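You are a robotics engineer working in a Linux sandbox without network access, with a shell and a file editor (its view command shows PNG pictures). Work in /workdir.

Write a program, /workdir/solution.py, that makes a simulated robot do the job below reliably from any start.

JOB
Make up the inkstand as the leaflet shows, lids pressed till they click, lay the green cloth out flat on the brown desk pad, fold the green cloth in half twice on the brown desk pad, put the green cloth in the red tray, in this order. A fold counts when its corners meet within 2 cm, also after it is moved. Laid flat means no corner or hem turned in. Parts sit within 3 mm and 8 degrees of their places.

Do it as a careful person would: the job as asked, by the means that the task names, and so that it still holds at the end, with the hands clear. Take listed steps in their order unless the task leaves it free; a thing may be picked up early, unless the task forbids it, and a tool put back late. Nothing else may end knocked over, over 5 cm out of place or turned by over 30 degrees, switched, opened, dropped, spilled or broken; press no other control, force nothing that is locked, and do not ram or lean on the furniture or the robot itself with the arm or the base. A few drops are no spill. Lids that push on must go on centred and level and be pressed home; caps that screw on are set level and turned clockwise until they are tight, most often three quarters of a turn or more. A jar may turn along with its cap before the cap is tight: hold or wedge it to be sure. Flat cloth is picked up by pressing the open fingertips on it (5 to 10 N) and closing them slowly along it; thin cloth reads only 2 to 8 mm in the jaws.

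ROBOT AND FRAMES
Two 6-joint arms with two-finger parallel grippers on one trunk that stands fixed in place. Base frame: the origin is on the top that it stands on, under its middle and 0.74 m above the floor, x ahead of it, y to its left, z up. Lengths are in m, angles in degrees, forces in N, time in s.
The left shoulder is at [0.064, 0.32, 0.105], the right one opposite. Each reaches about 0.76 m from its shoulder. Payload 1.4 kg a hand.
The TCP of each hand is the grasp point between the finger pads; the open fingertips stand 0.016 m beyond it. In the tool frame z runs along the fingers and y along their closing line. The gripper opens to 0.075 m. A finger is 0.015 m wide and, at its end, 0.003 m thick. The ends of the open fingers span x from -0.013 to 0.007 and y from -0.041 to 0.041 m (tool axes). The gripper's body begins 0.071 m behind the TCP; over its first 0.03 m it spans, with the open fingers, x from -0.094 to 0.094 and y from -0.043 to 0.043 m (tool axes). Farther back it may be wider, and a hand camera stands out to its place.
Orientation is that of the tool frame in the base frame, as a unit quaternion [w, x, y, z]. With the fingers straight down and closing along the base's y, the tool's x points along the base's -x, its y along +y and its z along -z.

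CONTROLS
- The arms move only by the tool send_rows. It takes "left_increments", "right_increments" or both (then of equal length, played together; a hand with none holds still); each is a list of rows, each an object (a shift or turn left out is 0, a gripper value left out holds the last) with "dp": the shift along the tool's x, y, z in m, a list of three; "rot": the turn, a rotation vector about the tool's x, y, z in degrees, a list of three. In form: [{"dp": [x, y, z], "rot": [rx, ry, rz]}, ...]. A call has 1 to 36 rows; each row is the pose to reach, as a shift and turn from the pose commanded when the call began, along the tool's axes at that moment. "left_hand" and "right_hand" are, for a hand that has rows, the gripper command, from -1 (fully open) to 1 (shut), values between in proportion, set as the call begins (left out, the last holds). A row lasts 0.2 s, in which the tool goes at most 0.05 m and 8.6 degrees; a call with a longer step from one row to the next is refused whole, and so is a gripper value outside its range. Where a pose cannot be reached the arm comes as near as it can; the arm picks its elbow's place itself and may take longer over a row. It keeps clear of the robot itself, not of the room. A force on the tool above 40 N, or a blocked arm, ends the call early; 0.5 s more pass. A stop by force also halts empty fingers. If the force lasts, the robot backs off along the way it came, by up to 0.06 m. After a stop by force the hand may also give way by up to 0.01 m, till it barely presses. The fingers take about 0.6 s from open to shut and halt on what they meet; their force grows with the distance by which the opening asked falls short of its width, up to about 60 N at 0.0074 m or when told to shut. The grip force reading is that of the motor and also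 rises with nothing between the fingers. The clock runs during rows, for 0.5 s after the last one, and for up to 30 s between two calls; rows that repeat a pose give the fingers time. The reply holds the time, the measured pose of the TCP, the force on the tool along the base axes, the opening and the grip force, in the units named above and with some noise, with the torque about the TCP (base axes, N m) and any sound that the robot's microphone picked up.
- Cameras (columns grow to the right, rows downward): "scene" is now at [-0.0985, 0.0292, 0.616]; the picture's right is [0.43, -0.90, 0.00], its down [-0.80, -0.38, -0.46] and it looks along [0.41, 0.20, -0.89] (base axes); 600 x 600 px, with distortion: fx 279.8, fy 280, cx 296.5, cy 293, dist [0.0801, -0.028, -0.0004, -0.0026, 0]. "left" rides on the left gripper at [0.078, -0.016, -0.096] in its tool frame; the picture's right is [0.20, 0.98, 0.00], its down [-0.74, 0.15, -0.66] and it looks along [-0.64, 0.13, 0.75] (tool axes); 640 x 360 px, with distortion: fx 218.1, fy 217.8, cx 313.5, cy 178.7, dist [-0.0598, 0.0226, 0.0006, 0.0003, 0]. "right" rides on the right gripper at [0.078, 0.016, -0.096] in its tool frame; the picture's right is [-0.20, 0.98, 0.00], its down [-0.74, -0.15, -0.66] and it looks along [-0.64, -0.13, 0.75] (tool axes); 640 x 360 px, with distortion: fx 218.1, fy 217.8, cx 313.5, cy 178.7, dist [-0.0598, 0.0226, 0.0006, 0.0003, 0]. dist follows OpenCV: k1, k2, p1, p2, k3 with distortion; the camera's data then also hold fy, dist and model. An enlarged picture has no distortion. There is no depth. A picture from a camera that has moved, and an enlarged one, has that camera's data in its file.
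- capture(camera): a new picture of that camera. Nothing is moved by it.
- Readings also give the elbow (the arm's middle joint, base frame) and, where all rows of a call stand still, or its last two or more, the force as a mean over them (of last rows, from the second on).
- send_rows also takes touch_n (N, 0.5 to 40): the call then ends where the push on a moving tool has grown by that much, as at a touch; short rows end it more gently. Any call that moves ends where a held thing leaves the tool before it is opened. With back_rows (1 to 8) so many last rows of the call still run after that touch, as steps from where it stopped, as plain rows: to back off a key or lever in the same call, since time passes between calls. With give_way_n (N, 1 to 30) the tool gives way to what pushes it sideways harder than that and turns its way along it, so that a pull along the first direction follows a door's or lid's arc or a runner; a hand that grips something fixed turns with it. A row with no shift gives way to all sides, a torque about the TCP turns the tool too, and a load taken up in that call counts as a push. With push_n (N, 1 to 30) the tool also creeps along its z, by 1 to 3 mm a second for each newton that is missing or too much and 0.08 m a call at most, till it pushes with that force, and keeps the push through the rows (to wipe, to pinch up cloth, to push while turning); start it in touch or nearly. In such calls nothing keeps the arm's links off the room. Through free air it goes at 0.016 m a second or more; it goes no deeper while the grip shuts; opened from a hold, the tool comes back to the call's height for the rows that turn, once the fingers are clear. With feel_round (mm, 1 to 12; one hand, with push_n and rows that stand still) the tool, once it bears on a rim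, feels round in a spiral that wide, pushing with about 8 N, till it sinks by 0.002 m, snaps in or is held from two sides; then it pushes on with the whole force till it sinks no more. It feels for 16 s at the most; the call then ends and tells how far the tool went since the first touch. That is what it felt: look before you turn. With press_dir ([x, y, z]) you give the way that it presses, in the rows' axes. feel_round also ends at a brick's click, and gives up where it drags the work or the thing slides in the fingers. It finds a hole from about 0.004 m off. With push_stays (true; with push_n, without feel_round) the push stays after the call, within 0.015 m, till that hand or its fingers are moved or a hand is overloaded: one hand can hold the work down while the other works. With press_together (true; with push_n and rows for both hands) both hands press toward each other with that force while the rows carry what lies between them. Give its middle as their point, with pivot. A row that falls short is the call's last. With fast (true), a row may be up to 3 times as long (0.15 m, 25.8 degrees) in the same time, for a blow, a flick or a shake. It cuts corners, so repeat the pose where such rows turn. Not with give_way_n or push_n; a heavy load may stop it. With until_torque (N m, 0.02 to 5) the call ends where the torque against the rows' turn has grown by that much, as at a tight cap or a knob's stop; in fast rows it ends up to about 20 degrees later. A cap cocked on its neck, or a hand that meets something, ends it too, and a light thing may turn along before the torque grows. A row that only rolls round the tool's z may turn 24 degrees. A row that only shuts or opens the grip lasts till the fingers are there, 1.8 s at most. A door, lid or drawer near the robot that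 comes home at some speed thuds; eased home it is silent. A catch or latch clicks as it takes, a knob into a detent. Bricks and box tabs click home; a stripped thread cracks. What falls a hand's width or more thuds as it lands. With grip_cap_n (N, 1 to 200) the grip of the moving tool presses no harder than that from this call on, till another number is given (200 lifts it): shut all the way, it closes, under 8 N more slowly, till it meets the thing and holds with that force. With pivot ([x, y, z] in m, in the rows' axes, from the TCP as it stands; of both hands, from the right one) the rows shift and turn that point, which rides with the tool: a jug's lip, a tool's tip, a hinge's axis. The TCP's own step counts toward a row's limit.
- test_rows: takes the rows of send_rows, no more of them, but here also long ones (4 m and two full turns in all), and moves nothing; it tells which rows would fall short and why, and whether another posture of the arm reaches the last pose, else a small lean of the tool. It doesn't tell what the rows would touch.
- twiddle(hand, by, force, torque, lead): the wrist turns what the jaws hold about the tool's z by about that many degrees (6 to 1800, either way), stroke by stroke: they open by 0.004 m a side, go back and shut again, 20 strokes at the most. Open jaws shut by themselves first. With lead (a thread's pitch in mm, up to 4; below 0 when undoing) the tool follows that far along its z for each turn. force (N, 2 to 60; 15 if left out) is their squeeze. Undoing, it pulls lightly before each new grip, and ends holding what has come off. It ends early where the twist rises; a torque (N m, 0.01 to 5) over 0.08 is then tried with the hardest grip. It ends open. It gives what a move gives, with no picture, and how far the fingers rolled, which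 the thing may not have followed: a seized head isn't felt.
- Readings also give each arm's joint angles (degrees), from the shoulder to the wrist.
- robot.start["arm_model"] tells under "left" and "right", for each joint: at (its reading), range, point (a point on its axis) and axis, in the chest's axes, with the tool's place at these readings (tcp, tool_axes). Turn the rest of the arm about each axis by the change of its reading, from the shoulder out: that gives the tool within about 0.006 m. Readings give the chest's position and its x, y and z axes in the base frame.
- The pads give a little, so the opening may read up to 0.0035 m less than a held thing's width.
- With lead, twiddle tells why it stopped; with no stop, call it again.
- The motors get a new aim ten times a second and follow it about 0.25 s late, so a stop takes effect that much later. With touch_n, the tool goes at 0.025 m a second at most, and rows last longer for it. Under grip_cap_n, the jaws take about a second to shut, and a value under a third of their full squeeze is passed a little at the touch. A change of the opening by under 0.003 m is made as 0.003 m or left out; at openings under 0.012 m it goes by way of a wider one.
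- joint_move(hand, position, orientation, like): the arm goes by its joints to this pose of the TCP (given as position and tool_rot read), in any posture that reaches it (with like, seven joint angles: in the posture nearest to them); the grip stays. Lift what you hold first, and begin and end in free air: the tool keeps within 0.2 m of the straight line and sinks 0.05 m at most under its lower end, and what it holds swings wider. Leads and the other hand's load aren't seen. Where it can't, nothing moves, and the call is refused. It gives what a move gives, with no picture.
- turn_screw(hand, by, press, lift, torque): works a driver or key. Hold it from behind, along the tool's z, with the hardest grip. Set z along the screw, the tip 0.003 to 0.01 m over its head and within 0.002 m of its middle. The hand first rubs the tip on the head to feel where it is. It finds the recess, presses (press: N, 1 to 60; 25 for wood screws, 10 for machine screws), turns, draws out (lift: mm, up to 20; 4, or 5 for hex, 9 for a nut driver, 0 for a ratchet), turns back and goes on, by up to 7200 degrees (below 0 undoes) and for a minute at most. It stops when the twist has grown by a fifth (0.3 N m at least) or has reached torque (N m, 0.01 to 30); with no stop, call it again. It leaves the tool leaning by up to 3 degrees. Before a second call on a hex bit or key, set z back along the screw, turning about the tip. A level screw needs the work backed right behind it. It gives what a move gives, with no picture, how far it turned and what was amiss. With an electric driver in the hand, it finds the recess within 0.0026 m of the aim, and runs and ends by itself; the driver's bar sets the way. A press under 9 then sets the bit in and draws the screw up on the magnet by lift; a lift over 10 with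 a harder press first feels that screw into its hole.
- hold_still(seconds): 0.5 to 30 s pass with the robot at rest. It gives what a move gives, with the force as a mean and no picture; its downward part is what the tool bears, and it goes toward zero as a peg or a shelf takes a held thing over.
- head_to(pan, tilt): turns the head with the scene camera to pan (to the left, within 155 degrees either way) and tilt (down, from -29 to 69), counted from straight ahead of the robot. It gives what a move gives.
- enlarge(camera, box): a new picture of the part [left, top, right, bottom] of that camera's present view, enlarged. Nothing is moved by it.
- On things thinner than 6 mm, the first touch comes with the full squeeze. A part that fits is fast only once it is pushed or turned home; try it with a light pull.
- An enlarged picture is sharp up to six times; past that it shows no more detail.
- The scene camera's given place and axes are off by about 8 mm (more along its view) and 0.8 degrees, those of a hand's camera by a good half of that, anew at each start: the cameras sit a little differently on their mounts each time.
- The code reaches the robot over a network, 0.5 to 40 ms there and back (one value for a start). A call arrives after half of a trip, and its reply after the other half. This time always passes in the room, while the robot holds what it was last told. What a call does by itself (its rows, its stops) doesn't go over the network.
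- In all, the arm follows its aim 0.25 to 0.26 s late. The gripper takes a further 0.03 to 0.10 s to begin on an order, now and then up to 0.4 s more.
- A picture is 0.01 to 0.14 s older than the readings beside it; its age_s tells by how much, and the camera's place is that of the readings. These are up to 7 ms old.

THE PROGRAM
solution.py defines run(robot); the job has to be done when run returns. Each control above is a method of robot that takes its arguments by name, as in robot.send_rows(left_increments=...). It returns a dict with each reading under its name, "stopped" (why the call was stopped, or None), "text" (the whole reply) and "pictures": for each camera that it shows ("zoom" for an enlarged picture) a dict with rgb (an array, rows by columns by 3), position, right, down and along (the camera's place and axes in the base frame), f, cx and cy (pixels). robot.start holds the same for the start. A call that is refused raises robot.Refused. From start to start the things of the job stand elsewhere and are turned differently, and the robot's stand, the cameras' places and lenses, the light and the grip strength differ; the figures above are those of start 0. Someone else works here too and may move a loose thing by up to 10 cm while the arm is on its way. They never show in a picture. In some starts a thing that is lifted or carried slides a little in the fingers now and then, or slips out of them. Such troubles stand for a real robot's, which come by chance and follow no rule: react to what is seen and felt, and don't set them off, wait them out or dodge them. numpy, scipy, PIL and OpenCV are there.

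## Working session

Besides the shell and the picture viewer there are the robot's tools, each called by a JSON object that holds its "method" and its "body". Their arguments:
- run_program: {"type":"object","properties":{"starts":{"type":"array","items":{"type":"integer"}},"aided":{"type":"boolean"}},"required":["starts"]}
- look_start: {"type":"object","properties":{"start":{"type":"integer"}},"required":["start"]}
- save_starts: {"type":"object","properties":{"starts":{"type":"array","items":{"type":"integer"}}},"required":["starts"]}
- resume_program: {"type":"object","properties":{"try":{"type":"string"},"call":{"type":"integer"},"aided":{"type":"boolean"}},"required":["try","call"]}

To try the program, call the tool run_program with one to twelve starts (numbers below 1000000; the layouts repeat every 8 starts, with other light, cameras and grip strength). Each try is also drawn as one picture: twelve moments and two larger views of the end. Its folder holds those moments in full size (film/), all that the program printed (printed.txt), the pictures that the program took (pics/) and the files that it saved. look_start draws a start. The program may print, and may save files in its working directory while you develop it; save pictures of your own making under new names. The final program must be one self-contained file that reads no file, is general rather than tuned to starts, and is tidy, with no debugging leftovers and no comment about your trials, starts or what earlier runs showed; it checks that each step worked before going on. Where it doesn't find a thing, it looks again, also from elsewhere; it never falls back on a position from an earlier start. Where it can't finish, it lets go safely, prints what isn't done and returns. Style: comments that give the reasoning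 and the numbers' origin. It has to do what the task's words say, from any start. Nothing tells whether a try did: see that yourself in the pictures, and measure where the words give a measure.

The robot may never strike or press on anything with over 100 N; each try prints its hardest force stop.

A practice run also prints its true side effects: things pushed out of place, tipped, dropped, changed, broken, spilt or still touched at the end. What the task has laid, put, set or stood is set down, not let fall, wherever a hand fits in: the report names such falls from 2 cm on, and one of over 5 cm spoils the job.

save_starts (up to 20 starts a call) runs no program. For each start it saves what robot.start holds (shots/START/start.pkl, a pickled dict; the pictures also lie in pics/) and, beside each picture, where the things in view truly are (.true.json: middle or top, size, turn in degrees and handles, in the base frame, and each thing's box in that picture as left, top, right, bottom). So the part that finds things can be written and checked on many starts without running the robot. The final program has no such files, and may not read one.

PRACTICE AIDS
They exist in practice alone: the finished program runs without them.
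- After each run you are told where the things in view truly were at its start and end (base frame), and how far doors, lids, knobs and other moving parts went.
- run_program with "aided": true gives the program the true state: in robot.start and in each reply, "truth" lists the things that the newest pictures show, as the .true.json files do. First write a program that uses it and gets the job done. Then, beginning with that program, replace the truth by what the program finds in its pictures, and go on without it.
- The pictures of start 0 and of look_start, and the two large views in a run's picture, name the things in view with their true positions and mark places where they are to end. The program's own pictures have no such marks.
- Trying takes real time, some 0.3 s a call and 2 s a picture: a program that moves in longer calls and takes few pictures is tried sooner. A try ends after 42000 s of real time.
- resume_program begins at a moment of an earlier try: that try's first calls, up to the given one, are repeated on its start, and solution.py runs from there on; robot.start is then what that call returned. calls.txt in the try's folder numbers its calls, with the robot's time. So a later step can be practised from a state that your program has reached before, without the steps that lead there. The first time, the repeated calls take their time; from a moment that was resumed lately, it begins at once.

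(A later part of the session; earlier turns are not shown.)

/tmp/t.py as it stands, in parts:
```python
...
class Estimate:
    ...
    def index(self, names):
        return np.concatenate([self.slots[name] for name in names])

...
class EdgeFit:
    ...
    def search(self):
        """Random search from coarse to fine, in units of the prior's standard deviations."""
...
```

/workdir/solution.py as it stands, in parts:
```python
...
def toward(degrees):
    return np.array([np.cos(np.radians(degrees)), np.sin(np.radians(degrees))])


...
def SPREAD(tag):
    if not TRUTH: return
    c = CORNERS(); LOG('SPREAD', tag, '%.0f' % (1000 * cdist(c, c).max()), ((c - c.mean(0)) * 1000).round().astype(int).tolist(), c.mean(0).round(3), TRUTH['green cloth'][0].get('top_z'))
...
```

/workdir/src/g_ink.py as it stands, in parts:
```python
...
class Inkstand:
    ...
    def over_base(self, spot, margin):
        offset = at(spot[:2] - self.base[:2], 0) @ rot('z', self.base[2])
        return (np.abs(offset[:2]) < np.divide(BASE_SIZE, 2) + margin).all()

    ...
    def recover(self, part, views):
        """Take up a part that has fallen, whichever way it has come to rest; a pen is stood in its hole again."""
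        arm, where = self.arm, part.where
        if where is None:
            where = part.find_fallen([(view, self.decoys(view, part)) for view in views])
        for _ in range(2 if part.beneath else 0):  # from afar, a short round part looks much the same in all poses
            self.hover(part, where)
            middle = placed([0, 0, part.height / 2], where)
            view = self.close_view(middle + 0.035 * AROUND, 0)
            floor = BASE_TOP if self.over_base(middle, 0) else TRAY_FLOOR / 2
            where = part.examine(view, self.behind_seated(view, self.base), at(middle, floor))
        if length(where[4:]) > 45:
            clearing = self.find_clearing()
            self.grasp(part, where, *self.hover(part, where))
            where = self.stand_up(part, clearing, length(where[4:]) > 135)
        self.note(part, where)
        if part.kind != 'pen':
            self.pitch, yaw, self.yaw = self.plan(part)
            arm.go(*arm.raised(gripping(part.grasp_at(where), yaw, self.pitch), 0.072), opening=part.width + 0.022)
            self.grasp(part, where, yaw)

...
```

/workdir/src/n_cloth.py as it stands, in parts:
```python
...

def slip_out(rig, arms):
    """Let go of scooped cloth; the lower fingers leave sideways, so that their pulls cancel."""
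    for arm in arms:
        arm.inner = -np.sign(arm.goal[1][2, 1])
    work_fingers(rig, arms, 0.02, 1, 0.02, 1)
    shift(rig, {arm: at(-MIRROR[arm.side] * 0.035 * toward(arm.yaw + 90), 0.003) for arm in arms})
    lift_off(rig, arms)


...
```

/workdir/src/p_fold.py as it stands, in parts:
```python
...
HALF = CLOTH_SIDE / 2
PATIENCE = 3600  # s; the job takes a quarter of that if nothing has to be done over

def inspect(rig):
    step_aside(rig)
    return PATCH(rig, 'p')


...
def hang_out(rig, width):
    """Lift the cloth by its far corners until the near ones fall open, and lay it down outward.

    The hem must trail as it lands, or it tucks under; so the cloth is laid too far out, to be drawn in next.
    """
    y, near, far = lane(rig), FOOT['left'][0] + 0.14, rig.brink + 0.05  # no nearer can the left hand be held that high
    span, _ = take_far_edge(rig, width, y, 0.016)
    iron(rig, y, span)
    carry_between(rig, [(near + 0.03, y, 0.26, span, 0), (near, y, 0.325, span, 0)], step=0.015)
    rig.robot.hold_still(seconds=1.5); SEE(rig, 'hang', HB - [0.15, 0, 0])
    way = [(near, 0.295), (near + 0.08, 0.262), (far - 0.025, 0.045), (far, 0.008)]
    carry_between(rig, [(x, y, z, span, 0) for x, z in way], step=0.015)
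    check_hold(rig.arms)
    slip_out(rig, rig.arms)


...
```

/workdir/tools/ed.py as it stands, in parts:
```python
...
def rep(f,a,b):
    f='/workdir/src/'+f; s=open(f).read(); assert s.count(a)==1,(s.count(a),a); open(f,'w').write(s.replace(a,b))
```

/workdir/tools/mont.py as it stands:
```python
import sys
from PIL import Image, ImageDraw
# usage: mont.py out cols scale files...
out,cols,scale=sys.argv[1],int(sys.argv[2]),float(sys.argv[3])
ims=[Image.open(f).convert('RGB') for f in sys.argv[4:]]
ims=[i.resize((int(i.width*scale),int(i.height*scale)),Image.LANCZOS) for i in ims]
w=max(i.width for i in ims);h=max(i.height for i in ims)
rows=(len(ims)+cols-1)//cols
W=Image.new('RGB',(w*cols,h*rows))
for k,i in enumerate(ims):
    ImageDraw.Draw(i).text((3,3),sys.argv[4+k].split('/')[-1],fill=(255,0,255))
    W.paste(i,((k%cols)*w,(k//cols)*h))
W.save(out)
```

```bash
cd /workdir && ls runs/118_start204/ | grep -E "_p.jpg" | tr '\n' ' '; python3 tools/mont.py pics/m.png 6 0.5 runs/118_start204/d*_p.jpg; grep -B14 "scoop \[0.0," runs/118_start202/log.txt | cut -c1-250; ls runs/118_start202/*scoop*
```

```text
d021_p.jpg d022_p.jpg d024_p.jpg d026_p.jpg d028_p.jpg d030_p.jpg d032_p.jpg d034_p.jpg d036_p.jpg d037_p.jpg d038_p.jpg d039_p.jpg d042_p.jpg d043_p.jpg d045_p.jpg d047_p.jpg d049_p.jpg d051_p.jpg [256 485s] CLOTH 33 p area 0.73 [[0.442, 0.258, 0.012], [0.356, 0.055, 0.003], [0.201, 0.04, 0.012], [0.158, 0.302, 0.01]] 0.72 0.03 {}
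[256 485s] MARK spread256
[256 485s] corner 0.027 width 0.254
[258 485s] CLOTH 34 p area 0.73 [[0.442, 0.258, 0.012], [0.356, 0.055, 0.003], [0.201, 0.04, 0.012], [0.158, 0.302, 0.01]] 0.72 0.03 {}
[258 485s] ends [0.3674 0.0219 0.4475 0.263 ]
[269 509s]    slide [0. 1. 1.] [ 1. -0. -2.] | [-2. -2.  3.] [-4. -5.  7.] [array([14., -7.,  0.]), array([-0., -0.,  0.])]
[273 514s] CLOTH 35 p area 0.79 [[0.44, 0.32, 0.013], [0.426, 0.095, 0.001], [0.263, 0.045, 0.01], [0.159, 0.296, 0.012]] 0.77 0.021 {}
[273 514s] ends [0.4478 0.0679 0.4462 0.3274]
[284 535s]    slide [ 0.  0. -0.] [-0. -1. -3.] | [-1. -0.  9.] [-9. -2.  5.] [array([15., -0.,  0.]), array([ 0., -0.,  0.])]
[288 541s] CLOTH 36 p area 0.78 [[0.453, 0.322, 0.011], [0.426, 0.095, 0.001], [0.267, 0.048, 0.011], [0.167, 0.304, 0.012]] 0.77 0.023 {}
[288 541s] ends [0.4479 0.069  0.4572 0.3283]
[291 551s]    hands [ 0.6  1.1  0.7 -3.8 -2.3 -0.6] [ 0.   0.   0.   3.7  1.4 -1.3]
[294 553s]    hands [ 0.   0.   0.   3.7  2.8 -1. ] [ 0.  -0.6  0.4  4.5  1.8 -0.2]
[301 558s]    hands [0.1 0.7 1.5 1.  0.9 0.2] [ 0.2 -1.   2.3 -0.3 -0.7  0.7]
[303 558s] scoop [0.0, 0.0017]
runs/118_start202/d037_scoop.jpg
runs/118_start202/d046_scoop.jpg
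runs/118_start202/d052_scoop.jpg
runs/118_start202/d060_scoop.jpg
```

View /workdir/pics/m.png

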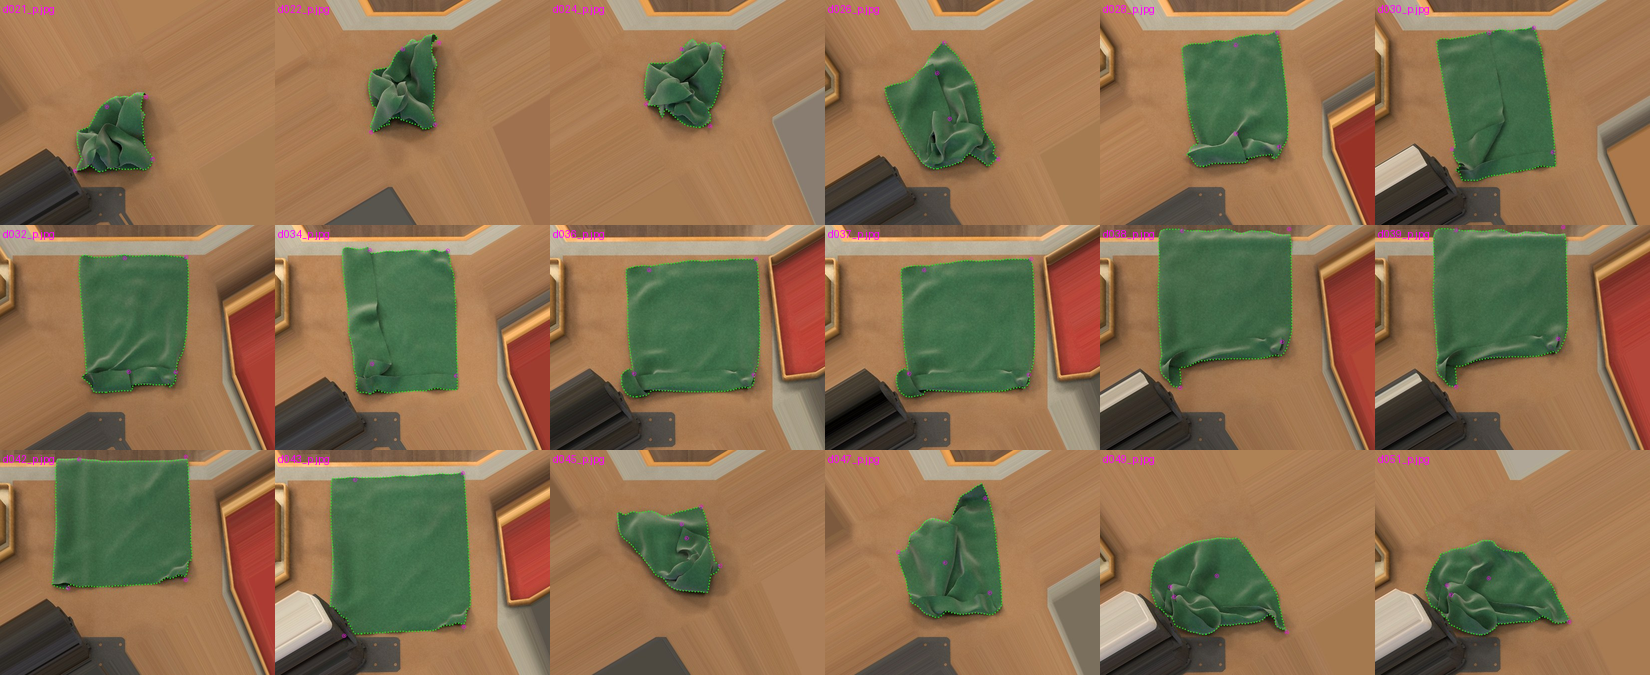

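```bash
cd /workdir && python3 tools/mont.py pics/m2.png 3 0.8 runs/118_start300/d05[2348]_*.jpg runs/118_start202/d063_p.jpg runs/118_start202/d036_p.jpg; ls runs/118_start202/d06*; grep -h "pad \[" runs/118_start300/log.txt runs/118_start20[2467]/log.txt
```

```text
runs/118_start202/d060_scoop.jpg
runs/118_start202/d061_held.jpg
runs/118_start202/d062_half.jpg
runs/118_start202/d063_p.jpg
runs/118_start202/d064_p.jpg
runs/118_start202/d065_q.jpg
[48 64s] pad [0.1946 0.2212 0.4473]
[64 93s] pad [0.194  0.2191 0.4373] 0.44052195325896804
[48 65s] pad [0.1986 0.2159 0.2751]
[64 93s] pad [0.1982 0.2165 0.2455] 0.4446967624159474
[48 64s] pad [0.2012 0.2172 0.2178]
[64 92s] pad [0.2008 0.2145 0.1989] 0.4472519467676231
[48 65s] pad [0.1993 0.2191 0.2424]
[64 92s] pad [0.1995 0.2209 0.226 ] 0.4459509201269854
[48 66s] pad [ 0.1996  0.2161 -0.0612]
[64 94s] pad [ 0.1988  0.2157 -0.0244] 0.4452977586620999
```

View /workdir/pics/m2.png

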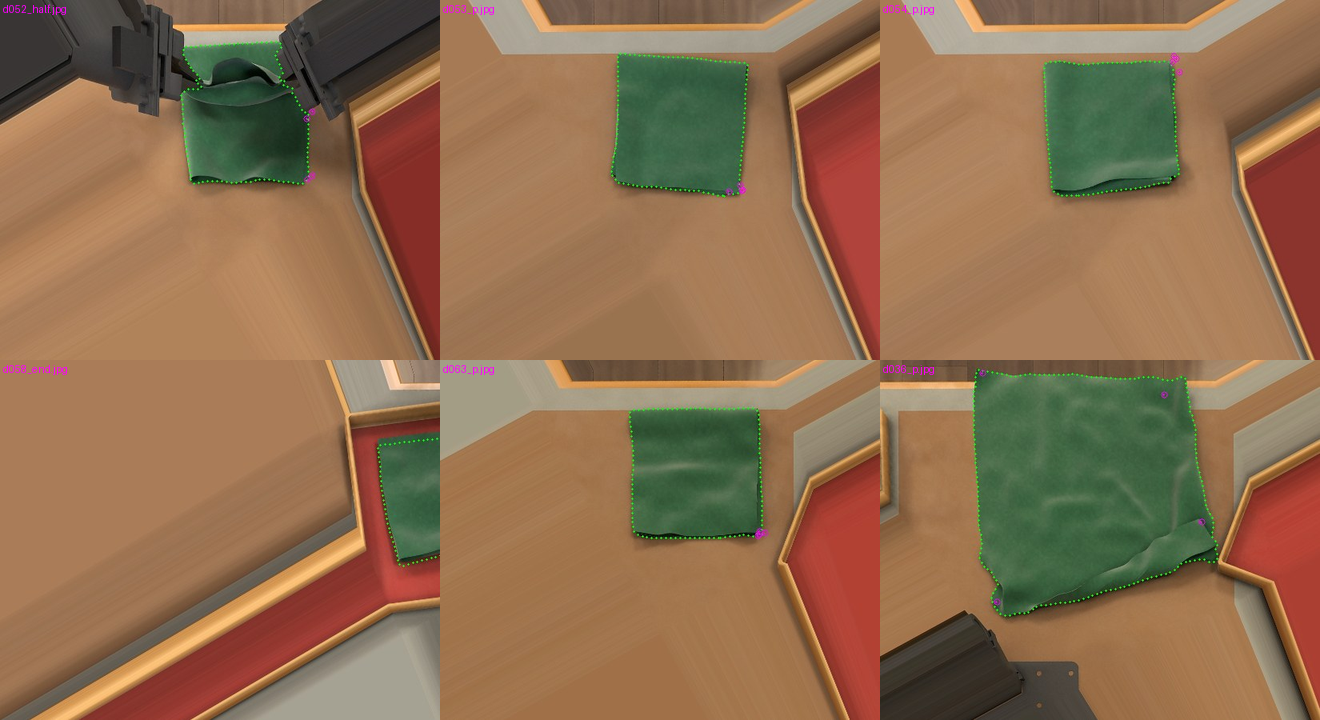

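```bash
cd /workdir && cat > /tmp/dr.py <<'E'
import re,glob,ast,numpy as np
np.set_printoptions(linewidth=200)
for f in sorted(glob.glob('/workdir/runs/1[01]*_start*/log.txt')):
    L=open(f).read().split('\n'); C=[]
    for l in L:
        if 'CLOTH' in l and '[[' in l:
            C.append((l.split('CLOTH')[1].split('[[')[0].strip(),np.array(ast.literal_eval(re.search(r'\[\[.*?\]\]',l).group()))))
        if 'SPREAD fold2' in l and len(C)>4 and C[-2][0]=='down':
            dr,h,d,p=[c[1] for c in C[-4:]]; low=np.argsort(dr[:,2])[:2]; up=np.argsort(dr[:,2])[2:]
            end=next((m.split()[4] for m in L[L.index(l):] if 'SPREAD end' in m),'')
            print(f.split('/')[-2],'spread',l.split()[4],end,'| low half->down',((d-h)[low,:2]*1000).round().astype(int).tolist(),'down->p',((p-d)[low,:2]*1000).round().astype(int).tolist(),'| up-low',((p[up].mean(0)-p[low].mean(0))[:2]*1000).round().astype(int), 'z',(d[up,2]*1000).round())
E
python3 /tmp/dr.py | tail -42
```

```text
101_start55 spread 17 23 | low half->down [[-3, -2], [-4, -3]] down->p [[0, -1], [0, 0]] | up-low [-5  8] z [32. 34.]
101_start60 spread 31  | low half->down [[-11, -3], [-12, -3]] down->p [[0, 0], [0, 0]] | up-low [21  6] z [33. 31.]
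101_start62 spread 5 6 | low half->down [[0, 0], [0, 0]] down->p [[0, -1], [0, 0]] | up-low [1 3] z [33. 35.]
101_start63 spread 13  | low half->down [[-3, 0], [-3, 0]] down->p [[0, 0], [0, 0]] | up-low [3 6] z [33. 34.]
101_start64 spread 17 14 | low half->down [[1, -1], [0, 0]] down->p [[1, -1], [-9, -12]] | up-low [-6  8] z [33. 36.]
101_start65 spread 24  | low half->down [[-1, -3], [-1, -2]] down->p [[-1, -1], [-1, -1]] | up-low [ 0 14] z [30. 34.]
101_start66 spread 10 8 | low half->down [[-4, 0], [-4, 0]] down->p [[0, 0], [-2, -1]] | up-low [-7 -2] z [39. 36.]
101_start68 spread 12 7 | low half->down [[0, 0], [1, 0]] down->p [[0, 0], [-2, 0]] | up-low [-3  4] z [32. 34.]
101_start70 spread 9 6 | low half->down [[0, 0], [0, 0]] down->p [[0, 0], [0, 0]] | up-low [3 1] z [34. 34.]
101_start71 spread 7 14 | low half->down [[0, 0], [0, 0]] down->p [[-2, 0], [-1, 0]] | up-low [0 1] z [34. 34.]
107_start72 spread 15 12 | low half->down [[0, 0], [0, 0]] down->p [[0, 0], [0, -1]] | up-low [-7  3] z [38. 32.]
107_start73 spread 10 11 | low half->down [[0, 0], [0, 0]] down->p [[-1, 0], [0, 0]] | up-low [ 5 -4] z [34. 36.]
107_start73 spread 6 8 | low half->down [[0, -1], [0, 0]] down->p [[1, -2], [1, -2]] | up-low [2 2] z [32. 34.]
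107_start74 spread 10 16 | low half->down [[0, 0], [0, 0]] down->p [[0, 0], [0, 0]] | up-low [ 2 -5] z [36. 37.]
107_start75 spread 6 4 | low half->down [[0, -1], [0, 0]] down->p [[0, 0], [0, 0]] | up-low [ 1 -1] z [38. 38.]
107_start75 spread 8 8 | low half->down [[-4, 1], [-3, 1]] down->p [[0, 0], [0, 0]] | up-low [3 5] z [36. 38.]
107_start77 spread 16 9 | low half->down [[0, -1], [0, -1]] down->p [[-1, 1], [0, 0]] | up-low [-3  5] z [35. 38.]
107_start77 spread 28  | low half->down [[-2, -1], [-2, 0]] down->p [[1, 0], [0, 0]] | up-low [-19  10] z [26. 33.]
107_start78 spread 5 6 | low half->down [[1, -1], [0, -1]] down->p [[0, 0], [0, -1]] | up-low [-1 -3] z [37. 36.]
107_start78 spread 8 8 | low half->down [[0, 0], [0, 0]] down->p [[-1, 0], [-1, -2]] | up-low [ 0 -1] z [36. 38.]
107_start79 spread 14 8 | low half->down [[-4, 1], [-4, 0]] down->p [[1, -2], [1, -1]] | up-low [-3  3] z [32. 35.]
107_start79 spread 11 8 | low half->down [[0, 0], [-1, 0]] down->p [[0, -1], [0, -1]] | up-low [-2  2] z [32. 38.]
107_start80 spread 39  | low half->down [[-3, -1], [-3, 0]] down->p [[-1, 0], [-1, 0]] | up-low [ 18 -13] z [34. 32.]
107_start80 spread 25  | low half->down [[0, 0], [0, -1]] down->p [[0, -2], [1, -1]] | up-low [ 4 -3] z [29. 33.]
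107_start80 spread 31  | low half->down [[-2, -1], [-2, -1]] down->p [[0, -1], [-1, -1]] | up-low [11  9] z [21. 35.]
107_start81 spread 19 16 | low half->down [[0, 0], [-1, -1]] down->p [[-4, 8], [-8, 20]] | up-low [3 3] z [36. 34.]
107_start82 spread 14 10 | low half->down [[-1, 0], [-1, -1]] down->p [[0, 0], [0, -1]] | up-low [-4  5] z [35. 41.]
107_start83 spread 16 15 | low half->down [[0, 0], [0, 0]] down->p [[-1, 0], [0, -2]] | up-low [2 4] z [36. 35.]
107_start83 spread 16 15 | low half->down [[0, 0], [-1, 0]] down->p [[-4, 4], [-7, 10]] | up-low [ 2 -5] z [36. 36.]
117_start206 spread 12  | low half->down [[0, 0], [-1, 0]] down->p [[0, -1], [0, -1]] | up-low [7 2] z [33. 36.]
118_start202 spread 10  | low half->down [[0, 0], [-1, 0]] down->p [[0, 0], [1, 0]] | up-low [2 2] z [40. 40.]
118_start206 spread 11 12 | low half->down [[0, -1], [-1, -2]] down->p [[0, 0], [-1, -1]] | up-low [4 4] z [30. 35.]
118_start207 spread 9 7 | low half->down [[-1, 0], [0, 0]] down->p [[1, 0], [-1, 0]] | up-low [ 3 -1] z [36. 39.]
118_start300 spread 18 21 | low half->down [[-4, -1], [-6, 0]] down->p [[-8, 16], [-9, 24]] | up-low [ -2 -10] z [36. 37.]
```

```bash
cd /workdir && cat > /tmp/e2.py <<'E'
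exec(open('/workdir/tools/ed.py').read())
rep('n_cloth.py', "def slip_out(rig, arms):", "def slip_out(rig, arms, rise=0.003):")
rep('n_cloth.py', "toward(arm.yaw + 90), 0.003) for arm in arms})", "toward(arm.yaw + 90), rise) for arm in arms})")
rep('p_fold.py', "    slip_out(rig, rig.arms)\n    patch = inspect(rig); SPREAD('fold2')", "    slip_out(rig, rig.arms, 0.01)  # over the first fold, which is rounded and up to 18 mm high\n    patch = inspect(rig); SPREAD('fold2')")
rep('g_ink.py', "self.over_base(middle, 0) else", "self.over_base(middle, 0.004) else")
rep('p_fold.py', "PATIENCE = 3600  # s; the job takes a quarter of that", "PATIENCE = 4200  # s; the job takes a quarter of that")
E
python3 /tmp/e2.py && python3 tools/final.py && cp -r src src_119 && cp solution.py tidy_119.py
```

```text
unused globals []
unused methods []
unused attributes []
2660 lines; 0 over 130; longest 128
semicolon 2017 wishes gives each arm's (point, R); the turns are kept small and near to those before.
```

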